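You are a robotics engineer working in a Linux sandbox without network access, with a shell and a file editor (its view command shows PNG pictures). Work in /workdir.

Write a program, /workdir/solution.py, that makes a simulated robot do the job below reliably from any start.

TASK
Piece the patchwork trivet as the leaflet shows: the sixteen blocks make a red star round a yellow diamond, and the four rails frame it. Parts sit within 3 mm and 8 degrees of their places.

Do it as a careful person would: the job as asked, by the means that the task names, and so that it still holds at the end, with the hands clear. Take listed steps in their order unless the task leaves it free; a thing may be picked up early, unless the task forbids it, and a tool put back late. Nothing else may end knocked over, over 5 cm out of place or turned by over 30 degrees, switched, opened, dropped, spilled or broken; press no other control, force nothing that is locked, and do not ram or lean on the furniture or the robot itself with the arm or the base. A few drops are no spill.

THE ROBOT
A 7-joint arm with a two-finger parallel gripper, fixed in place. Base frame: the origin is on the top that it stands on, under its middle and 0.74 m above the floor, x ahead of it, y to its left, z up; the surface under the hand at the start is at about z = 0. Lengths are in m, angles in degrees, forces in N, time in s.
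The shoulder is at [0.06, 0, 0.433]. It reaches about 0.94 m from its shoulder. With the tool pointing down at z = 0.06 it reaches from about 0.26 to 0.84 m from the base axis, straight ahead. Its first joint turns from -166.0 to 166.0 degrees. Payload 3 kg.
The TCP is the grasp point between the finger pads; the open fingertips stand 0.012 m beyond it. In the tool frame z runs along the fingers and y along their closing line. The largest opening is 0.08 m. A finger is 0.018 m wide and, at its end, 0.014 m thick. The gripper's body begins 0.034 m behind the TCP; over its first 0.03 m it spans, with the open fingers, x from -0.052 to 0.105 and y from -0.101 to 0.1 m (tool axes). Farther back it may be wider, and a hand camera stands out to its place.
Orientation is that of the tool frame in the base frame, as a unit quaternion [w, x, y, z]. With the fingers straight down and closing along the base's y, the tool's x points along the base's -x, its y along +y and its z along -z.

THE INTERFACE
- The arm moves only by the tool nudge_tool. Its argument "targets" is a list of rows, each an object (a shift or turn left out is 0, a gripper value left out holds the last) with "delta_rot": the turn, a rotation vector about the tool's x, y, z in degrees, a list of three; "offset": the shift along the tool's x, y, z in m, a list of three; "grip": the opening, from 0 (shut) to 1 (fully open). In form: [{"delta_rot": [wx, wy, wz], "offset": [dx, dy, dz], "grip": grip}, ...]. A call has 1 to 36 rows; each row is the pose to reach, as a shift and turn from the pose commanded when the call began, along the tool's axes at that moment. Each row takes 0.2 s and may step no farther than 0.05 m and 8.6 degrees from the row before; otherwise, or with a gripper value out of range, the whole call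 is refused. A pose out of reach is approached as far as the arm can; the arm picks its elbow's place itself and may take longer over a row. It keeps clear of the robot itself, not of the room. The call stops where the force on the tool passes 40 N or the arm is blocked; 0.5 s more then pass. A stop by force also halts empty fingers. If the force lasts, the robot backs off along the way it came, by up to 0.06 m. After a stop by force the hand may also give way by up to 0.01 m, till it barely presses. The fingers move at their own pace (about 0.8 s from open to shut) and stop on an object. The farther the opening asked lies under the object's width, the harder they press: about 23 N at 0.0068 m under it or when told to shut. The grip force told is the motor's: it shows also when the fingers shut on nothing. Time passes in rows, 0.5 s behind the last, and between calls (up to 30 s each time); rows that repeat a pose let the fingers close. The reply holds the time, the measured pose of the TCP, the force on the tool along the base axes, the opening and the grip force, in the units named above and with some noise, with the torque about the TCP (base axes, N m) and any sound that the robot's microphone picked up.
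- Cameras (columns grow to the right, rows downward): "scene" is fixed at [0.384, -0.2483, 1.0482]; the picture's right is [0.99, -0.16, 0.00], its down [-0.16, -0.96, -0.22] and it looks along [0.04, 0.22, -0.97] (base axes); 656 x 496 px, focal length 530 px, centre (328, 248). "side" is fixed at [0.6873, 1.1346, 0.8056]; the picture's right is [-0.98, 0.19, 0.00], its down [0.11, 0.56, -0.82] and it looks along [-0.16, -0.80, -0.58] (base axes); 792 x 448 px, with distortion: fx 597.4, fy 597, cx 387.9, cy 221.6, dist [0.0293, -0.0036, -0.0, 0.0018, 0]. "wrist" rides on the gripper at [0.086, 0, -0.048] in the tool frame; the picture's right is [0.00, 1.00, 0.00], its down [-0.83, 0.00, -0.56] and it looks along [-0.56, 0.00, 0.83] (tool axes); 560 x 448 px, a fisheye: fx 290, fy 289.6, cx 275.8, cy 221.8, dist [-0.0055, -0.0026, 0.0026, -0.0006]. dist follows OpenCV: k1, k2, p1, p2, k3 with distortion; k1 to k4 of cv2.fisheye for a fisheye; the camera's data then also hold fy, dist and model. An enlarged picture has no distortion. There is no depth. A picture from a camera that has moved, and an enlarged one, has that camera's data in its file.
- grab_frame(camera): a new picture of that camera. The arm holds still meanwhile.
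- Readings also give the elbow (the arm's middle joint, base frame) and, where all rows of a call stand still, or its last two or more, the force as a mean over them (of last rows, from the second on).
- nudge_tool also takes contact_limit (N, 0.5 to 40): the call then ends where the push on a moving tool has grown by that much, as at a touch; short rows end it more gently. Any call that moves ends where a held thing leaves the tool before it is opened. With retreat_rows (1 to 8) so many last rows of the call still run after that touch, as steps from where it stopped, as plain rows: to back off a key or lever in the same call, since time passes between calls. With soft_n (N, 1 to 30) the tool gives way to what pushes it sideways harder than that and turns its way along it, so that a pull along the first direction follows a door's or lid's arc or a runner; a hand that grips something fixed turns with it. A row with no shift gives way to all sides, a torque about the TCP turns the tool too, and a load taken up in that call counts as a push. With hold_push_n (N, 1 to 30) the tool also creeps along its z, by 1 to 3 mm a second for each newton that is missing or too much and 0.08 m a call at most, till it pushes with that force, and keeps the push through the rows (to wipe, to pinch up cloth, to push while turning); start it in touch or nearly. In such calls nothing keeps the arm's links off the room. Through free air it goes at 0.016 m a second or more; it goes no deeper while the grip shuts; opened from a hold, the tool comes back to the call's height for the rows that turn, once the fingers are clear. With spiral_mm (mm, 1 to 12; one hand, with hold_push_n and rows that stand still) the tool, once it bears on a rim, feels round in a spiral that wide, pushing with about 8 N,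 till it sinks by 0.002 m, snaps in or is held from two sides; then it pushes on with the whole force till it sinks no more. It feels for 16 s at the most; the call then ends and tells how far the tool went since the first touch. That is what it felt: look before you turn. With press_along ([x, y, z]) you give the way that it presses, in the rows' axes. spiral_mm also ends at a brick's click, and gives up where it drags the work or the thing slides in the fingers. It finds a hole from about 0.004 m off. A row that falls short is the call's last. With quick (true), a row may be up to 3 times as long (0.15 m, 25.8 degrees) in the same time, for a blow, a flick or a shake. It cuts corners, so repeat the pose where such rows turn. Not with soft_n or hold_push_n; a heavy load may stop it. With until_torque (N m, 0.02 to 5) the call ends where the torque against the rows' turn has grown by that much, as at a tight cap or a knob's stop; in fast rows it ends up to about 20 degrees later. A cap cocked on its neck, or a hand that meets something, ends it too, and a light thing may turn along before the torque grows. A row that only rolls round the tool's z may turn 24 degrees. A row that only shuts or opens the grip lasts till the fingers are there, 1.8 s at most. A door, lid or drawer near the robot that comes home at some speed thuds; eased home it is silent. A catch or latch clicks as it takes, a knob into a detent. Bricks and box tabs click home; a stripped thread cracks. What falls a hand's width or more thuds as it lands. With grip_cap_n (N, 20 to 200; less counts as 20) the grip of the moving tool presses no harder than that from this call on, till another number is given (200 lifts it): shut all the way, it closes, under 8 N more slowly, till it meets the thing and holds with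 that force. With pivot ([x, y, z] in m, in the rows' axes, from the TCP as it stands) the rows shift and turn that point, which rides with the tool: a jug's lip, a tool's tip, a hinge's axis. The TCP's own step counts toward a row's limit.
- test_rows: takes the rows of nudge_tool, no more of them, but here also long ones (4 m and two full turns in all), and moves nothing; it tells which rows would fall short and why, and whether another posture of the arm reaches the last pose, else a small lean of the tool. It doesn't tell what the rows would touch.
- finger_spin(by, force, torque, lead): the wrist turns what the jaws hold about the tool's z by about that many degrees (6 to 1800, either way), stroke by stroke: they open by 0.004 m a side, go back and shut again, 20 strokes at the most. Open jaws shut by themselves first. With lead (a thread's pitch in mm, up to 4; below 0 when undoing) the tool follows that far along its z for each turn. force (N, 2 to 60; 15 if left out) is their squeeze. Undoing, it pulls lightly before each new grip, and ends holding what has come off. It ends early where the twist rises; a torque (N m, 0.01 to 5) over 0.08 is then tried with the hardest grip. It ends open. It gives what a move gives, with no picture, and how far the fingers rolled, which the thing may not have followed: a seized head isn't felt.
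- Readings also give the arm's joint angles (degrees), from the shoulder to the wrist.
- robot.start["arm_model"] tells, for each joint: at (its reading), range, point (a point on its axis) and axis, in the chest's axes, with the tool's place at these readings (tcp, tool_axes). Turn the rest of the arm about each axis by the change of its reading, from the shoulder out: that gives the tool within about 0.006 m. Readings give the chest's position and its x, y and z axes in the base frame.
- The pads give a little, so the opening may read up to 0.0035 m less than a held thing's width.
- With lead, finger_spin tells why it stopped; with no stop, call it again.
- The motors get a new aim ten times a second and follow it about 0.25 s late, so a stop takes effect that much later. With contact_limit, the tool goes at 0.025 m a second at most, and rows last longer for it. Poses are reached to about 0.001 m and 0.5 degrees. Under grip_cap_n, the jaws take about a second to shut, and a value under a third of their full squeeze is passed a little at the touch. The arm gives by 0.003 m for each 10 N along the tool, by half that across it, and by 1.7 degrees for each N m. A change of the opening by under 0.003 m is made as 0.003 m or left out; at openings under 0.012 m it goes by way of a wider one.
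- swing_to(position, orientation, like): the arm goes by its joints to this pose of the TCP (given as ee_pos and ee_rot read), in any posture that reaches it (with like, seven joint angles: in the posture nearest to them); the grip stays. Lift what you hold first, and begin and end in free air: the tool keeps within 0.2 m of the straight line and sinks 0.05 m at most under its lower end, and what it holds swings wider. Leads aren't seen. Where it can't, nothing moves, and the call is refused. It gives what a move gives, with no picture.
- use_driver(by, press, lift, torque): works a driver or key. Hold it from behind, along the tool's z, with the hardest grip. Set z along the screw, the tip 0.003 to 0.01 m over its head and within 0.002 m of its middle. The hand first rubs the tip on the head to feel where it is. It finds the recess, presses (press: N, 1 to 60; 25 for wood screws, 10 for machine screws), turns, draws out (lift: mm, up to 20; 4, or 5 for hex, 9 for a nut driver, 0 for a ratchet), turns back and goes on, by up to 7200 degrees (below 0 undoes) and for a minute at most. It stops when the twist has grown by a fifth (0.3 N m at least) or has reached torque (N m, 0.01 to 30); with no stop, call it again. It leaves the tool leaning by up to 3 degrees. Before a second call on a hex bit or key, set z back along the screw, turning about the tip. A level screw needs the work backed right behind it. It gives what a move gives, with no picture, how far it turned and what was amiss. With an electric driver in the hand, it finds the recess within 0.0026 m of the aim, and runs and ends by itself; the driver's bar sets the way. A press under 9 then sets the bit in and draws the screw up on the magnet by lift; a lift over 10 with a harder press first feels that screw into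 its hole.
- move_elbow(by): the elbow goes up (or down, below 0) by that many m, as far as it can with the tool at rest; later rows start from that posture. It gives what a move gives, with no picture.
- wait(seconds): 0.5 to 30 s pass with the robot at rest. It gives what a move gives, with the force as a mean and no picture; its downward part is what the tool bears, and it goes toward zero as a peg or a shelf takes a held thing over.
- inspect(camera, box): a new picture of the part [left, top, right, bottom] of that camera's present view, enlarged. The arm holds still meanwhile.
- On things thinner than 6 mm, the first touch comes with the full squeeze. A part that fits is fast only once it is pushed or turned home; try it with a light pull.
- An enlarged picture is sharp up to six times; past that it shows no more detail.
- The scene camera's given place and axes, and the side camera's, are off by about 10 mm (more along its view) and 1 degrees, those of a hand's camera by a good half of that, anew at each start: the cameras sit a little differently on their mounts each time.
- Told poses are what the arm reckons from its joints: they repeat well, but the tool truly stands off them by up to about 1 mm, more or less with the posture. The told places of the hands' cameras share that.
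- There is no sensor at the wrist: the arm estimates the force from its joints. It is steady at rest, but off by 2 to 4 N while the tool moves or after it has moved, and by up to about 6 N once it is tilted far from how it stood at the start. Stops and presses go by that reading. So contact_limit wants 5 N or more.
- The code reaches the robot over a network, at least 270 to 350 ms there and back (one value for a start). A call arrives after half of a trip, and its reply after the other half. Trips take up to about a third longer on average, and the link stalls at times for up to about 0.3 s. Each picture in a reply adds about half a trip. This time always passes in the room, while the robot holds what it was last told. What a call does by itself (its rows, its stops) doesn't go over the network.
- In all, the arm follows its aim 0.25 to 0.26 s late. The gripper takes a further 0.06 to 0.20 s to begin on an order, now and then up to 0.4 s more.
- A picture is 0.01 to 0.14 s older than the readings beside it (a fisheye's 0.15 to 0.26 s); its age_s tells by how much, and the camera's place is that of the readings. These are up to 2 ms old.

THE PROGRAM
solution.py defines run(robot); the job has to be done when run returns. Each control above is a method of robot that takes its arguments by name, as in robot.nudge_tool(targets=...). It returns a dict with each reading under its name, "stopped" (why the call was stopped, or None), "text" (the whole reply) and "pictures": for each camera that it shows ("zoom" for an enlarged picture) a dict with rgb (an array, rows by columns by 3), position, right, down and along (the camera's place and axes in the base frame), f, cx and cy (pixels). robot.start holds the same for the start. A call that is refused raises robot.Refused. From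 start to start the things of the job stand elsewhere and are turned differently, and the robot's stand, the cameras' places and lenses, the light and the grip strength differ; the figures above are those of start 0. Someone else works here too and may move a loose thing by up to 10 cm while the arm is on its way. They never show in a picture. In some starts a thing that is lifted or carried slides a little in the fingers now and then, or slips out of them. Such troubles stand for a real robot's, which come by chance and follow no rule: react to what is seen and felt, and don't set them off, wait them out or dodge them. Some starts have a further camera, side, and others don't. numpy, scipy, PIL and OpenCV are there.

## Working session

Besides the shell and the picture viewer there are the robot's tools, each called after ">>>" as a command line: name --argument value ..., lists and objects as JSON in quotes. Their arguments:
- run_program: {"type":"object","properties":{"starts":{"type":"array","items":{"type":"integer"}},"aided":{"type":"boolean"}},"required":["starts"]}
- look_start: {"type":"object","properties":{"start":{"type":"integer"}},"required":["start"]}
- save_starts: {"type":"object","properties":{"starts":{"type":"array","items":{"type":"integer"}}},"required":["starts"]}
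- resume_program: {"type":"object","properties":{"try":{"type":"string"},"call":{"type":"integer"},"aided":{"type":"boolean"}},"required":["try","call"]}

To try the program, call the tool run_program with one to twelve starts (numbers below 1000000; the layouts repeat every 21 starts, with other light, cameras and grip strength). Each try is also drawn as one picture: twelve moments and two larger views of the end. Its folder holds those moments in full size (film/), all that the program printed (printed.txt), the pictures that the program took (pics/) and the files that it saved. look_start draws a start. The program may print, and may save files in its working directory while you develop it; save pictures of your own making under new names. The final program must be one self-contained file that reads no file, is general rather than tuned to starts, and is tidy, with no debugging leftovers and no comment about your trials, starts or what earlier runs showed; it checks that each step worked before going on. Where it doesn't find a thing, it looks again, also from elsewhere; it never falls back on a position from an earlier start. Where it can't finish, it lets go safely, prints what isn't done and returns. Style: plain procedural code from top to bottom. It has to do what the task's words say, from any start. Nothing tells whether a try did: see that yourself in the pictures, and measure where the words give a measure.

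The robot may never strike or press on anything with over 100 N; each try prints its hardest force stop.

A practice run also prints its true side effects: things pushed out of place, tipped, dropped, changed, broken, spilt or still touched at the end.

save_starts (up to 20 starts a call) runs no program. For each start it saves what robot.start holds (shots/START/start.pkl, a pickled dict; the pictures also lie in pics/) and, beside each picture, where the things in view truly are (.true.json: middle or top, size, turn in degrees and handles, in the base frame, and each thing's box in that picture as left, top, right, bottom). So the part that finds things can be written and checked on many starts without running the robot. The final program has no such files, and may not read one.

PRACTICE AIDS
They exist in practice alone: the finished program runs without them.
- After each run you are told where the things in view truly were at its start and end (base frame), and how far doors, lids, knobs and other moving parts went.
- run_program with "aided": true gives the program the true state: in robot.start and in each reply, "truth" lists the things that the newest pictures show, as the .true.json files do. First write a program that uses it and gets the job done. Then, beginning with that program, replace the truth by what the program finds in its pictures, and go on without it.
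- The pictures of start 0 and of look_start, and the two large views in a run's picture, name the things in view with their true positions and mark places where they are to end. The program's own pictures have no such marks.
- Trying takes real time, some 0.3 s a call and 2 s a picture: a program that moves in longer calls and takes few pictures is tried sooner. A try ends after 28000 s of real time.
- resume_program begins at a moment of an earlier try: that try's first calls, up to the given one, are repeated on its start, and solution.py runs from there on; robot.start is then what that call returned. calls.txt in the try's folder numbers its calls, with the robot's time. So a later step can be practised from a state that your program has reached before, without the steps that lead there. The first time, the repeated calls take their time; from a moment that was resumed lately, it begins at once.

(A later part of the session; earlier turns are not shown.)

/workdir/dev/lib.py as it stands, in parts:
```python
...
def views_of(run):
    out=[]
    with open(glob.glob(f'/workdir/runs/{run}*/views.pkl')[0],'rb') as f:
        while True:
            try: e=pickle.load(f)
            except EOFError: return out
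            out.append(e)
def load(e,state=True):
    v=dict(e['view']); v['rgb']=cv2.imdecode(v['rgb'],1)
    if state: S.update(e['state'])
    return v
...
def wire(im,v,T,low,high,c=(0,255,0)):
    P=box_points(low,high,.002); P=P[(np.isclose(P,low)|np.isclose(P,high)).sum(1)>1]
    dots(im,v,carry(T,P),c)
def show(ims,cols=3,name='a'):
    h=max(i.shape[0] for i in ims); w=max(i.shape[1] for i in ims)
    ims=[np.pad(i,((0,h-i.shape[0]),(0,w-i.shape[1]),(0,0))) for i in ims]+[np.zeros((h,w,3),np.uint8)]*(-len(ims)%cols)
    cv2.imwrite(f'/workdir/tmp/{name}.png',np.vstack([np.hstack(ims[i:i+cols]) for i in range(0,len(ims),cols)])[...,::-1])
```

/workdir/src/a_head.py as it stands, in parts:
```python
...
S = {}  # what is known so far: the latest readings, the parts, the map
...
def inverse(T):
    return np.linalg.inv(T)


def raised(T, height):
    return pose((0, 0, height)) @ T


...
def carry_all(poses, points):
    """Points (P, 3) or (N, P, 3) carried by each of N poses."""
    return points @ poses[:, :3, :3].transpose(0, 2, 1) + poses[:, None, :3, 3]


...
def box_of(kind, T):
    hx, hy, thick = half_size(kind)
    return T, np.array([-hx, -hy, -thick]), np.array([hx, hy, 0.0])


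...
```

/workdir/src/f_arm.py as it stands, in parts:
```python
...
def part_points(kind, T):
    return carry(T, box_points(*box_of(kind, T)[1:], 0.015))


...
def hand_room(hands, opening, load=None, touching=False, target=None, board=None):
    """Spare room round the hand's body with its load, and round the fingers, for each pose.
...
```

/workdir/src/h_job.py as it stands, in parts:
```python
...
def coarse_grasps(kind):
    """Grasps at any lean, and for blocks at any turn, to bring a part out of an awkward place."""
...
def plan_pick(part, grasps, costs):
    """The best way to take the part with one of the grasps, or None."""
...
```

>>> resume_program --try "023_start40" --call 258

```text
start 40: the program ran to its end; ended at 2276 s after 1157 calls; force stops 1, the hardest at 40 N; side effects: none; picture: runs/024_start40/film.png
truly, at the start (base frame, m): trivet backboard middle [0.394, -0.056, 0.013], turned 41.0 degrees; cream quilt block middle [0.67, 0.178, 0.015], turned 134.0 degrees; red and cream quilt block middle [0.512, 0.403, 0.007], turned 4.0 degrees; red and cream quilt block middle [0.632, 0.247, 0.015], turned -108.0 degrees; cream quilt block middle [0.497, 0.111, 0.015], turned -132.0 degrees; red and cream quilt block middle [0.686, 0.059, 0.015], turned -121.0 degrees; blue and yellow quilt block middle [0.217, -0.189, 0.015], turned -128.0 degrees; blue and yellow quilt block middle [0.723, 0.125, 0.015], turned 133.0 degrees; red and cream quilt block middle [0.582, 0.192, 0.015], turned 173.0 degrees; red and cream quilt block middle [0.609, 0.09, 0.015], turned 48.0 degrees; blue and yellow quilt block middle [0.265, -0.226, 0.015], turned 45.0 degrees; blue and yellow quilt block middle [0.189, -0.11,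 0.015], turned -35.0 degrees; red and cream quilt block middle [0.603, 0.005, 0.015], turned 136.0 degrees; cream quilt block middle [0.318, -0.279, 0.015], turned 135.0 degrees; red and cream quilt block middle [0.55, 0.058, 0.015], turned -137.0 degrees; red and cream quilt block middle [0.409, 0.352, 0.007], turned 32.0 degrees
truly, at the end (base frame, m): trivet backboard middle [0.242, 0.232, 0.013], turned 100.0 degrees; cream quilt block middle [0.187, 0.151, 0.018], turned -79.0 degrees; red and cream quilt block middle [0.232, 0.159, 0.018], turned -79.0 degrees; red and cream quilt block middle [0.178, 0.196, 0.018], turned 102.0 degrees; cream quilt block middle [0.297, 0.312, 0.018], turned -86.0 degrees; red and cream quilt block middle [0.206, 0.296, 0.018], turned 4.0 degrees; blue and yellow quilt block middle [0.215, 0.25, 0.018], turned -81.0 degrees; blue and yellow quilt block middle [0.224, 0.204, 0.018], turned 11.0 degrees; red and cream quilt block middle [0.277, 0.167, 0.018], turned -170.0 degrees; red and cream quilt block middle [0.251, 0.304, 0.018], turned 93.0 degrees; blue and yellow quilt block middle [0.26, 0.258, 0.018], turned -171.0 degrees; blue and yellow quilt block middle [0.269, 0.213, 0.018], turned 100.0 degrees; red and cream quilt block middle [0.314, 0.221, 0.018], turned 9.0 degrees; cream quilt block middle [0.321, 0.176, 0.018], turned -170.0 degrees; red and cream quilt block middle [0.305, 0.266, 0.018], turned -82.0 degrees; red and cream quilt block middle [0.169, 0.241, 0.018], turned -170.0 degrees
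Trouble with a red part: dropped on purpose
Trouble with a blue part: dropped on purpose
Trouble with a blue part: dropped on purpose
Trouble with a red part: dropped on purpose
Trouble with a cream part: dropped on purpose
Trouble with a red part: dropped on purpose
Trouble with a red part: dropped on purpose
Trouble with a cream part: dropped on purpose
Trouble with a rail part: dropped on purpose
Trouble with a rail part: the board is lost
Trouble with a rail part: the board is lost
Trouble with a rail part: the board is lost
Trouble with a rail part: the board is lost
Trouble with a rail part: the board is lost
Trouble with a rail part: the board is lost
Trouble with a rail part: the board is lost
Trouble with a rail part: the board is lost
Trouble with a rail part: the board is lost
Trouble with a rail part: the board is lost
Trouble with a rail part: the board is lost
Trouble with a rail part: the board is lost
Trouble with a rail part: the board is lost
Trouble with a rail part: the board is lost
Trouble with a rail part: the board is lost
Trouble with a rail part: the board is lost
Trouble with a rail part: the board is lost
Trouble with a rail part: the board is lost
Trouble with a rail part: the board is lost
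Trouble with a rail part: the board is lost
Trouble with a rail part: the board is lost
Trouble with a rail part: the board is lost
Trouble with a rail part: the board is lost
Giving up: the board is lost
Not done: no part at seats 17 (rail), 18 (rail), 19 (rail), 20 (rail)
```

```bash
cd /workdir; grep -vE "measure_grip|look_at_part|close_on|touch_down" runs/024_start40/out.txt | cut -c1-210 | sed -n '1,400p' | awk 'NR<=175'
```

```text
 283|  396 fill ('=========', 8, 'red')
 284|  396 pick ('red', '(687.1 57.9 21.1 y57.8 t0.0)')
 300|  416 pick -> (True, 0.0439, '(685.4 56.9 86.5 y-120.6 t0.2)', '(0.1 0.0 7.0 r[   0.   -0. -180.])')
 306|  422 DROP (433.6 25.3 76.3 y-71.2 t10.9)
 308|  426 recover (433.2 25.0 95.8 y-71.7 t10.8)
 309|  427 search_near (('red',), array([433.2,  25. ,  95.8]))
 322|  437 tumbled_block -> ('(433.7 33.4 26.3 y-83.1 t1.4)', np.float64(0.72))
 322|  437 search_near -> ('v3', ['red(432.8 33.5 26.8 y97.6 t8.4)'])
 322|  437 find_board_again 
 329|  445 board_is_there -> (True, 'v5', '(394.9 -56.9 11.5 y-138.6 t0.0)')
 329|  445 find_board_again -> (394.9 -56.9 11.5 y-138.6 t0.0)
 329|  445 move_out ('red', '(432.8 33.5 26.8 y97.6 t8.4)')
 330|  445 pick ('red', '(432.8 33.5 26.8 y97.6 t8.4)')
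 352|  466 pick -> (True, 0.0439, '(432.6 36.6 89.8 y97.7 t0.1)', '(0.1 0.0 6.3 r[ 0. -0. -0.])')
 352|  466 set_aside (432.6 36.6 89.8 y97.7 t0.1)
 361|  476 set_aside -> ('(344.6 217.8 75.8 y119.7 t0.3)', 'red', '(344.9 218.1 14.7 y119.7 t0.0)')
 362|  476 pick ('red', '(344.9 218.1 14.7 y119.7 t0.0)')
 375|  492 pick -> (True, 0.0439, '(343.5 220.4 78.9 y120.2 t0.3)', '(0.8 0.0 6.9 r[0. 0. 0.])')
 379|  494 board_is_there -> (True, 'v9', '(394.5 -56.1 11.5 y-138.7 t0.0)')
 382|  498 lower_onto_seat -> (True, '(432.2 6.1 37.8 y131.8 t0.4)', '(-0.2 -0.2 5.3 y0.2 t0.2)')
 390|  507 let_go -> True
 390|  507 fill ('=========', 9, 'blue')
 390|  507 pick ('blue', '(724.0 124.5 23.4 y-46.0 t0.0)')
 405|  525 pick -> (True, 0.0439, '(722.4 124.0 84.8 y-137.2 t0.2)', '(0.2 0.0 6.0 r[ 0.  0. 90.])')
 412|  532 DROP (388.8 -26.2 75.3 y-44.0 t9.4)
 416|  536 recover (388.7 -26.9 95.0 y-44.0 t9.4)
 416|  538 search_near (('blue',), array([388.7, -26.9,  95. ]))
 428|  547 tumbled_block -> ('(372.2 -38.2 35.3 y-29.3 t89.3)', np.float64(0.68))
 428|  547 search_near -> ('v13', [])
 428|  547 find_board_again 
 435|  555 board_is_there -> (True, 'v15', '(395.1 -56.7 11.5 y-138.6 t0.0)')
 435|  555 find_board_again -> (395.1 -56.7 11.5 y-138.6 t0.0)
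 435|  555 move_out ('tumbled', '(372.2 -38.2 35.3 y-29.3 t89.3)')
 436|  555 pick ('tumbled', '(372.2 -38.2 35.3 y-29.3 t89.3)')
 455|  576 pick -> (True, 0.0445, '(374.3 -34.1 109.5 y60.5 t32.4)', '(5.7 0.0 19.3 r[-44.4  44.4 -81.8])')
 455|  576 set_aside (374.3 -34.1 109.5 y60.5 t32.4)
 474|  594 search_near (('tumbled',), array([294.9, 217.1,  11.2]))
 486|  602 tumbled_block -> ('(296.0 216.1 14.2 y-119.6 t3.5)', np.float64(0.86))
 486|  602 search_near -> ('v18', ['blank(295.8 216.6 14.0 y60.1 t0.0)'])
 486|  602 set_aside -> ('(291.1 219.2 208.2 y150.0 t19.8)', 'blank', '(295.8 216.6 14.0 y60.1 t0.0)')
 486|  602 pick ('blue', '(217.2 -191.5 21.1 y52.7 t0.0)')
 502|  624 pick -> (True, 0.0439, '(218.5 -190.3 84.6 y-37.8 t0.1)', '(0.2 0.0 6.6 r[ 0. -0. 90.])')
 505|  627 swing raised Refused('it found no way there; nothing moved')
 517|  636 board_is_there -> (True, 'v21', '(395.0 -56.1 11.5 y-138.7 t0.0)')
 519|  640 lower_onto_seat -> (True, '(396.7 -23.3 38.2 y-48.3 t0.3)', '(0.2 0.0 6.1 y0.2 t0.3)')
 527|  649 let_go -> True
 527|  649 fill ('=========', 10, 'blue')
 527|  649 move_out ('blank', '(295.8 216.6 14.0 y60.1 t0.0)')
 527|  649 pick ('blank', '(295.8 216.6 14.0 y60.1 t0.0)')
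 543|  672 pick -> (True, 0.0445, '(301.9 227.1 72.5 y-119.7 t50.0)', '(4.1 0.0 13.4 r[ 76.1  -0.  163.1])')
 543|  672 turn_over 
 544|  672 swing raised Refused('it found no way there; nothing moved')
 563|  696 set_aside (320.0 244.1 82.1 y120.1 t35.3)
 565|  696 swing raised Refused('it found no way there; nothing moved')
 567|  698 swing raised Refused('it found no way there; nothing moved')
 591|  719 search_near (('blank',), array([322.1, 297.6,   8.7]))
 600|  728 tumbled_block -> ('(321.5 295.9 16.2 y-120.6 t1.7)', np.float64(0.87))
 600|  728 search_near -> ('v26', ['blue(320.9 295.4 15.0 y60.0 t0.0)', 'red(409.6 349.2 18.5 y-148.8 t2.1)', 'cream(416.9 258.2 16.1 y53.1 t0.0)'])
 600|  728 set_aside -> ('(320.5 294.3 209.1 y-120.2 t20.0)', 'blue', '(320.9 295.4 15.0 y60.0 t0.0)')
 601|  728 pick ('blue', '(320.9 295.4 15.0 y60.0 t0.0)')
 613|  746 pick -> (True, 0.0439, '(319.9 294.6 76.6 y-120.3 t0.0)', '(0.3 0.0 6.9 r[   0.   -0. -180.])')
 619|  753 DROP (363.7 -72.9 76.9 y-50.6 t7.3)
 622|  757 recover (363.6 -72.4 96.4 y-50.5 t7.3)
 623|  758 search_near (('blue',), array([363.6, -72.4,  96.4]))
 635|  768 tumbled_block -> ('(322.9 -40.9 28.6 y-43.6 t12.7)', np.float64(0.69))
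 635|  768 search_near -> ('v30', [])
 635|  768 find_board_again 
 641|  776 board_is_there -> (True, 'v32', '(394.7 -57.2 11.5 y-138.6 t0.0)')
 641|  776 find_board_again -> (394.7 -57.2 11.5 y-138.6 t0.0)
 641|  776 move_out ('tumbled', '(322.9 -40.9 28.6 y-43.6 t12.7)')
 643|  776 pick ('tumbled', '(322.9 -40.9 28.6 y-43.6 t12.7)')
 661|  796 pick -> (True, 0.0445, '(380.7 -51.6 71.6 y-133.5 t3.6)', '(-2.4 0.0 3.9 r[11.8 11.8 89.4])')
 661|  796 set_aside (380.7 -51.6 71.6 y-133.5 t3.6)
 672|  809 search_near (('tumbled',), array([344.4, 217.9,  16.4]))
 682|  817 tumbled_block -> ('(346.0 217.7 13.9 y-148.8 t1.0)', np.float64(0.86))
 682|  817 search_near -> ('v35', ['blank(346.5 216.8 16.6 y32.0 t8.0)', 'cream(416.9 258.2 16.1 y53.1 t0.0)'])
 682|  817 set_aside -> ('(340.5 220.1 208.4 y150.0 t20.2)', 'blank', '(346.5 216.8 16.6 y32.0 t8.0)')
 682|  817 move_out ('blank', '(346.5 216.8 16.6 y32.0 t8.0)')
 684|  817 pick ('blank', '(346.5 216.8 16.6 y32.0 t8.0)')
 696|  831 STOPPED stopped in row 6: the force on the tool passed its limit at 40 N (the readings are from after the stop); the commanded pose is now the measured one (345.7 217.7 28.5 y-149.0 t14.9) [0.7, -0.6
 701|  839 pick -> (True, 0.0445, '(345.4 217.0 72.4 y-149.3 t15.2)', '(-2.3 -0.0 4.6 r[ -23.5    0.  -178.5])')
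 701|  839 set_aside (345.4 217.0 72.4 y-149.3 t15.2)
 712|  851 search_near (('blank',), array([345. , 218.4,  14.6]))
 723|  859 tumbled_block -> ('(345.4 218.0 14.9 y-149.8 t1.8)', np.float64(0.87))
 723|  859 search_near -> ('v39', ['blank(346.1 217.0 16.7 y31.1 t8.1)', 'cream(416.9 258.2 16.1 y53.1 t0.0)'])
 723|  859 set_aside -> ('(340.7 220.5 208.8 y149.9 t19.9)', 'blank', '(346.1 217.0 16.7 y31.1 t8.1)')
 723|  859 move_out ('blank', '(346.1 217.0 16.7 y31.1 t8.1)')
 725|  859 pick ('blank', '(346.1 217.0 16.7 y31.1 t8.1)')
 743|  883 pick -> (True, 0.0445, '(345.3 217.2 72.0 y-150.2 t15.3)', '(-2.3 -0.0 4.8 r[ -23.5    0.  -178.5])')
 743|  883 set_aside (345.3 217.2 72.0 y-150.2 t15.3)
 753|  895 search_near (('blank',), array([345.3, 218.2,  14.7]))
 763|  903 tumbled_block -> ('(346.4 217.1 15.2 y-59.8 t4.0)', np.float64(0.88))
 763|  903 search_near -> ('v43', ['blank(346.8 216.8 16.6 y30.9 t8.1)', 'cream(416.9 258.2 16.1 y53.1 t0.0)'])
 763|  903 set_aside -> ('(341.5 220.5 208.6 y149.8 t20.1)', 'blank', '(346.8 216.8 16.6 y30.9 t8.1)')
 763|  903 move_out ('blank', '(346.8 216.8 16.6 y30.9 t8.1)')
 763|  903 pick ('blank', '(346.8 216.8 16.6 y30.9 t8.1)')
 781|  929 pick -> (True, 0.0445, '(339.0 229.7 72.6 y-60.2 t50.1)', '(4.3 0.0 13.9 r[39.  39.  83.7])')
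 781|  929 turn_over 
 783|  929 swing raised Refused('it found no way there; nothing moved')
 806|  953 set_aside (319.8 242.7 81.5 y119.6 t34.9)
 807|  953 swing raised Refused('it found no way there; nothing moved')
 810|  955 swing raised Refused('it found no way there; nothing moved')
 836|  976 search_near (('blank',), array([321.9, 295.8,   8.6]))
 848|  985 tumbled_block -> ('(322.9 297.4 16.3 y60.0 t2.8)', np.float64(0.84))
 848|  985 search_near -> ('v48', ['blue(322.2 297.1 15.1 y-119.0 t0.0)', 'red(409.5 349.1 18.5 y-148.6 t2.0)', 'cream(416.9 258.2 15.9 y53.2 t0.0)'])
 848|  985 set_aside -> ('(319.7 292.0 208.6 y-120.2 t19.9)', 'blue', '(322.2 297.1 15.1 y-119.0 t0.0)')
 849|  985 pick ('blue', '(322.2 297.1 15.1 y-119.0 t0.0)')
 861| 1004 pick -> (True, 0.0439, '(321.4 297.2 77.0 y-119.3 t0.4)', '(-0.1 -0.0 6.6 r[-0. -0. -0.])')
 868| 1008 board_is_there -> (True, 'v51', '(394.8 -56.3 11.5 y-138.7 t0.0)')
 873| 1015 lower_onto_seat -> (True, '(362.9 -54.8 38.8 y131.7 t0.3)', '(0.4 0.1 6.6 y0.2 t0.1)')
 882| 1024 let_go -> True
 882| 1024 fill ('=========', 11, 'red')
 883| 1024 pick ('red', '(409.5 349.1 18.5 y-148.6 t2.0)')
 896| 1043 pick -> (True, 0.0439, '(410.4 350.5 79.4 y-58.6 t0.3)', '(-0.6 0.0 6.3 r[ -0.   0. -90.])')
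 901| 1049 DROP (320.5 -71.9 76.0 y133.4 t6.2)
 904| 1053 recover (320.8 -71.7 95.9 y133.4 t6.0)
 905| 1054 search_near (('red',), array([320.8, -71.7,  95.9]))
 920| 1068 tumbled_block -> ('(313.4 -81.3 31.0 y39.2 t12.5)', np.float64(0.78))
 920| 1068 search_near -> ('v55', [])
 920| 1068 find_board_again 
 929| 1080 board_is_there -> (True, 'v57', '(394.8 -56.7 11.5 y-138.7 t0.0)')
 929| 1080 find_board_again -> (394.8 -56.7 11.5 y-138.7 t0.0)
 929| 1080 move_out ('tumbled', '(313.4 -81.3 31.0 y39.2 t12.5)')
 931| 1080 pick ('tumbled', '(313.4 -81.3 31.0 y39.2 t12.5)')
 948| 1099 pick -> (True, 0.0625, '(312.7 -80.5 92.2 y169.6 t29.9)', '(-3.1 0.0 4.9 r[ -46.7   19.3 -128.3])')
 948| 1099 set_aside (312.7 -80.5 92.2 y169.6 t29.9)
 959| 1112 search_near (('tumbled',), array([294.7, 218.3,  16.2]))
 970| 1120 tumbled_block -> ('(294.0 217.2 16.5 y-179.3 t10.1)', np.float64(0.86))
 970| 1120 search_near -> ('v60', ['cream(416.9 258.2 15.9 y53.2 t0.0)'])
 970| 1120 set_aside -> ('(297.1 214.7 208.7 y-59.8 t19.8)', 'tumbled', '(294.0 217.2 16.5 y-179.3 t10.1)')
 971| 1120 pick ('red', '(513.0 402.1 15.3 y-175.9 t0.0)')
 988| 1142 pick -> (True, 0.0439, '(511.7 400.5 79.2 y-85.8 t0.1)', '(0.6 0.0 5.8 r[  0.  -0. -90.])')
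1000| 1149 board_is_there -> (True, 'v63', '(394.8 -56.4 11.5 y-138.8 t0.0)')
1005| 1155 lower_onto_seat -> (True, '(328.8 -85.9 38.2 y131.1 t0.1)', '(-0.1 -0.1 6.9 y0.2 t0.0)')
1016| 1164 let_go -> True
1016| 1164 fill ('=========', 12, 'cream')
1016| 1164 pick ('cream', '(416.9 258.2 15.9 y53.2 t0.0)')
1031| 1181 pick -> (True, 0.0439, '(416.4 258.0 76.0 y-126.9 t0.4)', '(0.3 0.0 6.9 r[   0.    0. -180.])')
1036| 1186 DROP (387.5 37.8 76.7 y142.8 t8.9)
1040| 1190 recover (386.8 38.2 96.4 y142.8 t9.0)
1040| 1192 search_near (('cream',), array([386.8,  38.2,  96.4]))
1056| 1200 tumbled_block -> ('(381.9 31.9 30.3 y30.2 t8.2)', np.float64(0.75))
1056| 1200 search_near -> ('v67', ['cream(382.2 31.3 33.8 y30.1 t0.0)'])
1056| 1200 find_board_again 
1064| 1210 board_is_there -> (True, 'v69', '(394.8 -56.9 11.5 y-138.6 t0.0)')
1064| 1210 find_board_again -> (394.8 -56.9 11.5 y-138.6 t0.0)
1064| 1210 move_out ('cream', '(382.2 31.3 33.8 y30.1 t0.0)')
1066| 1210 pick ('cream', '(382.2 31.3 33.8 y30.1 t0.0)')
1088| 1230 find_board_again 
1094| 1235 board_is_there -> (True, 'v72', '(394.9 -57.1 11.5 y-138.6 t0.0)')
1094| 1235 find_board_again -> (394.9 -57.1 11.5 y-138.6 t0.0)
1094| 1235 search_near (('cream',), array([386.7,  36.9,  32.2]))
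1107| 1244 tumbled_block -> ('(382.1 31.5 30.4 y31.9 t9.9)', np.float64(0.8))
1107| 1244 search_near -> ('v75', ['cream(382.2 31.0 33.8 y31.4 t0.0)'])
1107| 1244 pick -> (False, 0.0568, '(384.3 40.9 208.1 y119.8 t20.0)', None)
1107| 1244 find_board_again 
1115| 1254 board_is_there -> (True, 'v77', '(394.6 -57.2 11.5 y-138.8 t0.0)')
1115| 1254 find_board_again -> (394.6 -57.2 11.5 y-138.8 t0.0)
1115| 1254 move_out ('cream', '(382.2 31.0 33.8 y31.4 t0.0)')
1117| 1254 pick ('cream', '(382.2 31.0 33.8 y31.4 t0.0)')
1142| 1278 pick -> (True, 0.0446, '(447.2 42.1 74.8 y118.6 t8.2)', '(2.1 0.0 4.8 r[  9.4  -9.4 -89.6])')
1142| 1278 set_aside (447.2 42.1 74.8 y118.6 t8.2)
1151| 1288 set_aside -> ('(495.8 218.3 85.2 y-150.0 t11.9)', 'cream', '(494.3 218.0 25.1 y120.0 t0.0)')
1152| 1288 pick ('cream', '(494.3 218.0 25.1 y120.0 t0.0)')
1165| 1303 pick -> (True, 0.0439, '(496.1 219.8 83.9 y-149.7 t0.2)', '(-0.3 -0.0 6.8 r[  -0.   -0. -180.])')
1170| 1305 board_is_there -> (True, 'v81', '(394.6 -56.2 11.5 y-138.7 t0.0)')
1176| 1312 lower_onto_seat -> (True, '(401.5 40.6 38.6 y131.2 t0.6)', '(0.1 0.0 6.2 y89.8 t0.4)')
1187| 1321 let_go -> True
1187| 1321 fill ('=========', 13, 'red')
1188| 1321 pick ('red', '(296.9 212.9 18.9 y90.9 t0.0)')
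1203| 1339 pick -> (True, 0.0439, '(339.5 257.8 61.3 y-88.2 t0.4)', '(0.2 0.0 6.7 r[  -0.    0. -180.])')
1208| 1344 DROP (377.0 1.5 76.1 y107.1 t0.5)
1211| 1348 recover (376.6 1.7 96.0 y107.2 t0.5)
1212| 1350 search_near (('red',), array([376.6,   1.7,  96. ]))
1227| 1359 tumbled_block -> ('(376.8 1.0 39.0 y-164.8 t5.2)', np.float64(0.68))
```

View /workdir/runs/024_start40/film.png

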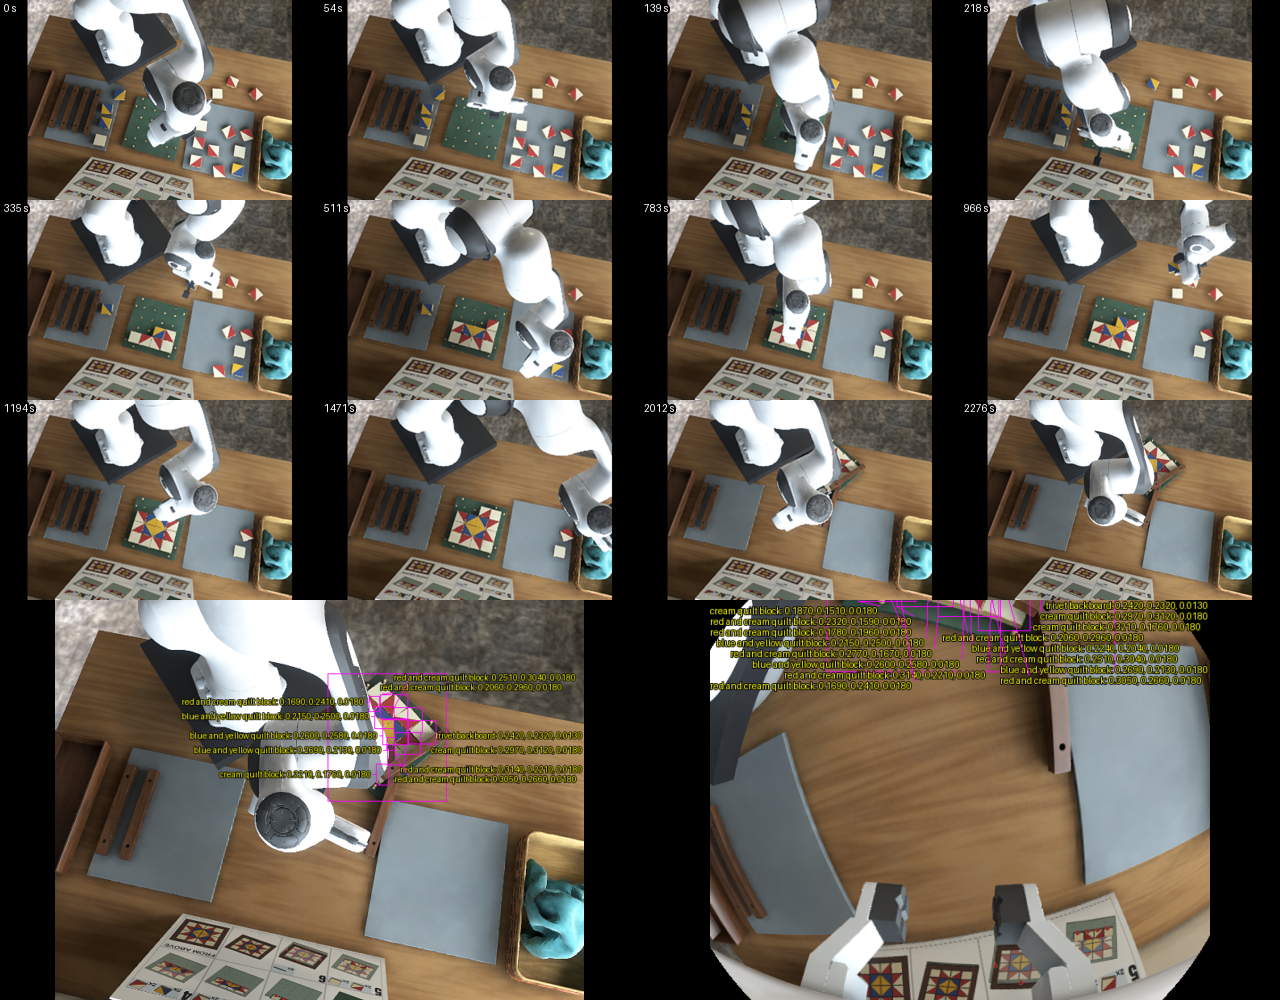

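```bash
cd /workdir && n=$(grep -n "=========', 16" runs/024_start40/out.txt | head -1 | cut -d: -f1); sed -n "$n,+62p" runs/024_start40/out.txt | cut -c1-220; grep -vE "measure_grip|look_at_part|close_on|touch_down|board_is|find_board" runs/024_start40/out.txt | cut -c1-170 | awk '$0 ~ /\| 1[3-7]/' | sed -n 8,60p
```

```text
1707| 1782 fill ('=========', 16, 'rail')
1708| 1782 pick ('rail', '(192.6 -248.5 20.9 y-45.0 t0.0)')
1713| 1790 posture differs [-62.  31.  -0. 158.  -0.  -9. -17.] [-60.  31.  -6. 158. -22.  -9.   1.]
1714| 1790 look_at_part -> (True, 'v125', '(193.6 -248.0 22.9 y-45.1 t0.0)', '0.10')
1723| 1801 close_on -> (True, '(193.7 -248.0 22.6 y-45.1 t0.0)')
1727| 1803 pick -> (True, 0.0211, '(221.9 -301.0 65.8 y135.0 t0.1)', '(-0.3 -0.0 5.7 r[  -0.   -0. -180.])')
1735| 1810 DROP (475.5 -116.5 75.9 y-159.1 t3.6)
1738| 1814 recover (476.0 -116.1 95.7 y-159.5 t3.6)
1739| 1815 search_near (('rail',), array([ 476. , -116.1,   95.7]))
1747| 1823 search_near -> ('v128', ['rail(484.0 -146.0 26.6 y-154.2 t0.0)'])
1747| 1823 find_board_again 
1753| 1829 board_is_there -> (True, 'v130', '(394.8 -56.9 11.5 y-138.6 t0.0)')
1753| 1829 find_board_again -> (394.8 -56.9 11.5 y-138.6 t0.0)
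1753| 1829 move_out ('rail', '(484.0 -146.0 26.6 y-154.2 t0.0)')
1753| 1829 make_room [np.float64(inf), np.float64(0.8), np.float64(2.2), np.float64(1.4)]
1756| 1829 slide_board (array([-15.5,  31.4,   0. ]), '(521.4 -57.0 27.5 y-162.3 t0.0)')
1761| 1836 board_is_there -> (True, 'v131', '(394.9 -55.8 11.5 y-138.9 t0.0)')
1794| 1848 find_board_again 
1798| 1852 board_is_there -> (True, 'v133', '(380.3 -37.7 11.5 y-133.4 t0.0)')
1798| 1852 find_board_again -> (380.3 -37.7 11.5 y-133.4 t0.0)
1798| 1852 make_room -> (380.3 -37.7 11.5 y-133.4 t0.0)
1799| 1852 pick ('rail', '(157.6 -284.8 20.7 y-45.0 t0.0)')
1804| 1860 look_at_part -> (True, 'v134', '(157.2 -284.3 21.9 y-44.6 t0.0)', '0.11')
1812| 1870 close_on -> (True, '(156.9 -284.2 22.6 y-44.6 t0.0)')
1815| 1873 pick -> (True, 0.0213, '(177.0 -341.0 64.4 y135.2 t0.2)', '(0.1 0.0 5.4 r[  -0.    0. -180.])')
1822| 1879 measure_grip (0.1 0.0 5.4 r[  -0.    0. -180.])
1823| 1879 measure_grip -> (True, 'v135', '(-0.4 -0.0 5.7 r[  0.3  -0.  179.8])')
1824| 1879 board_is_there -> (True, 'v136', '(380.6 -37.5 11.5 y-133.3 t0.0)')
1841| 1885 sink_swaying (np.float64(38.4), 0.0015)
1865| 1890 sink_swaying -> ('MISS', '(464.0 -99.8 47.5 y-133.1 t0.2)', [0.3, 0.9, 2.1])
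1871| 1891 measure_grip (-0.4 -0.0 5.7 r[  0.3  -0.  179.8])
1874| 1891 measure_grip -> (False, 'v137', '(-0.6 -0.1 5.4 r[-12.7  -0.1 179.3])')
1874| 1891 lower_onto_seat -> (False, '(463.1 -100.6 65.8 y-132.7 t0.4)', '(-0.1 -0.2 34.8 y-179.6 t8.5)')
1874| 1891 set_aside (463.1 -100.6 65.8 y-132.7 t0.4)
1929| 1900 set_aside -> ('(329.9 260.4 109.9 y-89.8 t7.9)', 'rail', '(330.7 262.2 50.5 y90.0 t0.0)')
1929| 1900 find_board_again 
1944| 1914 find_board_again raised RuntimeError('the board is lost')
1944| 1914 recover (378.1 -33.3 208.1 y120.0 t20.0)
1945| 1916 find_board_again 
1960| 1930 find_board_again raised RuntimeError('the board is lost')
1960| 1930 recover (378.2 -33.6 207.6 y119.9 t19.7)
1961| 1932 find_board_again 
1975| 1946 find_board_again raised RuntimeError('the board is lost')
1975| 1946 recover (377.8 -33.3 208.1 y119.8 t19.9)
1976| 1948 find_board_again 
1991| 1962 find_board_again raised RuntimeError('the board is lost')
1991| 1962 recover (378.5 -33.6 207.6 y119.9 t19.8)
1992| 1964 find_board_again 
2007| 1978 find_board_again raised RuntimeError('the board is lost')
2007| 1978 fill ('=========', 17, 'rail')
2007| 1978 find_board_again 
2023| 1992 find_board_again raised RuntimeError('the board is lost')
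2023| 1992 recover (378.5 -33.7 208.4 y119.7 t20.0)
2024| 1994 find_board_again 
2039| 2008 find_board_again raised RuntimeError('the board is lost')
2039| 2008 recover (378.3 -33.8 208.2 y119.9 t20.1)
2041| 2010 find_board_again 
2056| 2024 find_board_again raised RuntimeError('the board is lost')
2056| 2024 recover (378.9 -33.7 208.1 y120.0 t20.1)
2057| 2026 find_board_again 
2073| 2040 find_board_again raised RuntimeError('the board is lost')
2073| 2040 recover (379.1 -33.5 208.0 y119.9 t20.1)
2074| 2042 find_board_again 
1211| 1348 recover (376.6 1.7 96.0 y107.2 t0.5)
1212| 1350 search_near (('red',), array([376.6,   1.7,  96. ]))
1227| 1359 tumbled_block -> ('(376.8 1.0 39.0 y-164.8 t5.2)', np.float64(0.68))
1227| 1359 search_near -> ('v85', ['red(376.6 1.6 39.1 y-73.3 t0.0)'])
1235| 1368 move_out ('red', '(376.6 1.6 39.1 y-73.3 t0.0)')
1237| 1368 pick ('red', '(376.6 1.6 39.1 y-73.3 t0.0)')
1269| 1391 pick -> (True, 0.0445, '(436.9 2.6 81.0 y-163.0 t0.3)', '(-0.4 0.0 3.0 r[ 0.  0. 90.])')
1269| 1391 set_aside (436.9 2.6 81.0 y-163.0 t0.3)
1281| 1402 set_aside -> ('(344.6 218.2 72.7 y-150.0 t0.2)', 'red', '(344.4 218.3 14.6 y-60.0 t0.0)')
1282| 1402 pick ('red', '(344.4 218.3 14.6 y-60.0 t0.0)')
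1295| 1417 pick -> (True, 0.0439, '(344.2 218.2 76.0 y-150.1 t0.2)', '(0.5 -0.0 6.2 r[ 0. -0. 90.])')
1306| 1426 lower_onto_seat -> (True, '(367.0 11.6 39.0 y-138.4 t0.1)', '(-0.3 0.0 7.2 y-0.1 t0.3)')
1320| 1436 let_go -> True
1320| 1436 fill ('=========', 14, 'red')
1320| 1436 pick ('red', '(633.3 246.5 22.0 y71.8 t0.0)')
1357| 1460 search_near (('red',), array([632.5, 247. ,  22.5]))
1371| 1471 tumbled_block -> ('(632.2 247.3 24.1 y71.9 t4.7)', np.float64(0.84))
1371| 1471 search_near -> ('v97', ['red(633.3 246.9 21.9 y71.1 t4.3)', 'cream(671.2 177.1 21.3 y43.5 t0.0)'])
1371| 1471 pick -> (False, 0.0569, '(631.9 251.2 208.8 y90.1 t20.0)', None)
1371| 1471 pick ('red', '(633.3 246.9 21.9 y71.1 t4.3)')
1390| 1494 pick -> (True, 0.0441, '(629.4 237.9 86.5 y-108.1 t11.9)', '(-6.1 0.0 9.4 r[  18.8   -0.  -179. ])')
1398| 1501 DROP (357.2 -6.3 77.2 y52.8 t10.5)
1402| 1505 recover (356.5 -6.5 97.5 y52.7 t10.5)
1403| 1506 search_near (('red',), array([356.5,  -6.5,  97.5]))
1418| 1517 tumbled_block -> ('(352.1 -12.2 39.6 y-37.8 t1.6)', np.float64(0.68))
1418| 1517 search_near -> ('v101', ['red(350.3 -12.0 45.0 y-127.6 t6.6)'])
1426| 1527 move_out ('red', '(350.3 -12.0 45.0 y-127.6 t6.6)')
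1428| 1527 pick ('red', '(350.3 -12.0 45.0 y-127.6 t6.6)')
1461| 1550 pick -> (True, 0.0445, '(411.0 -14.5 79.8 y142.3 t0.2)', '(0.2 0.0 3.1 r[ 0. -0. 90.])')
1461| 1550 set_aside (411.0 -14.5 79.8 y142.3 t0.2)
1473| 1561 set_aside -> ('(344.5 218.6 72.7 y-150.2 t0.1)', 'red', '(344.1 218.2 14.5 y-60.2 t0.0)')
1474| 1561 pick ('red', '(344.1 218.2 14.5 y-60.2 t0.0)')
1485| 1576 pick -> (True, 0.0439, '(343.2 218.8 76.5 y-150.3 t0.2)', '(-0.5 0.0 6.8 r[-0.  0. 90.])')
1499| 1589 lower_onto_seat -> (True, '(331.1 -20.4 38.1 y131.4 t0.8)', '(0.6 -0.2 5.8 y0.0 t0.1)')
1510| 1598 let_go -> True
1510| 1598 fill ('=========', 15, 'cream')
1510| 1598 pick ('cream', '(671.2 177.1 21.3 y43.5 t0.0)')
1526| 1617 pick -> (True, 0.0439, '(670.4 177.8 83.9 y-137.0 t0.3)', '(-0.2 0.0 6.6 r[  -0.   -0. -180.])')
1535| 1626 DROP (283.7 -31.7 75.8 y60.5 t0.3)
1539| 1630 recover (283.6 -31.9 95.9 y60.9 t0.3)
1540| 1631 search_near (('cream',), array([283.6, -31.9,  95.9]))
1558| 1646 tumbled_block -> ('(284.5 -32.5 40.0 y60.4 t1.3)', np.float64(0.68))
1558| 1646 search_near -> ('v111', ['cream(271.0 -35.6 22.5 y55.9 t12.8)'])
1566| 1656 move_out ('cream', '(271.0 -35.6 22.5 y55.9 t12.8)')
1567| 1656 pick ('cream', '(271.0 -35.6 22.5 y55.9 t12.8)')
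1579| 1668 search_near (('cream',), array([271. , -35.6,  22.5]))
1603| 1692 tumbled_block -> ('(284.7 -33.0 41.0 y-120.0 t2.1)', np.float64(0.61))
1603| 1692 search_near -> ('v118', ['cream(284.7 -30.5 43.4 y60.4 t6.2)'])
1603| 1692 pick -> (False, 0.0, '(295.0 -35.1 286.0 y0.1 t19.9)', None)
1618| 1706 move_out ('cream', '(284.7 -30.5 43.4 y60.4 t6.2)')
1621| 1706 pick ('cream', '(284.7 -30.5 43.4 y60.4 t6.2)')
1649| 1730 pick -> (True, 0.0445, '(343.4 -38.1 85.0 y147.7 t33.5)', '(-4.7 0.0 4.3 r[-23.5  23.5 -87.8])')
1649| 1730 set_aside (343.4 -38.1 85.0 y147.7 t33.5)
```

```bash
cd /workdir && cat > dev/t59.py <<'E'
exec(open('/workdir/dev/lib.py').read())
run='024'; V=views_of(run); S.update(pickle.load(open('/workdir/runs/024_start40/S.pkl','rb')))
ims=[]
for n in (126,127,128,130,136,137):
    v=load(V[n]); im=v['rgb'].copy()
    if n in (126,127,128): S.update(V[130]['state'])
    for p in S['parts']:
        if p['kind']=='rail': wire(im,v,*box_of('rail',p['at']))
    ims.append(im)
S.update(V[130]['state'])
p=[p for p in S['parts'] if p['kind']=='rail' and p['at'][0,3]>.4][0]
g,c=coarse_grasps('rail'); print(plan_pick(p,g,c))
hands=p['at']@g; load_=carry_all(inverse(g),part_points('rail',np.eye(4)))
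for h,t in ((0,True),(.022,True),(.055,False)):
    b,f=hand_room(raised(hands,h),0.022+.006,load_,t,p); b0,_=hand_room(raised(hands,h),0.028,None,t,p); print(h,(b>0).sum(),(b0>0).sum(),(f>0).sum(),((b>0)&(f>0)).sum(), b.max())
show(ims,3)
E
python dev/t59.py
```

```text
None
0 18 18 147 0 0.007923105947673321
0.022 59 59 252 59 0.018236112996935845
0.055 139 139 252 139 0.026
```

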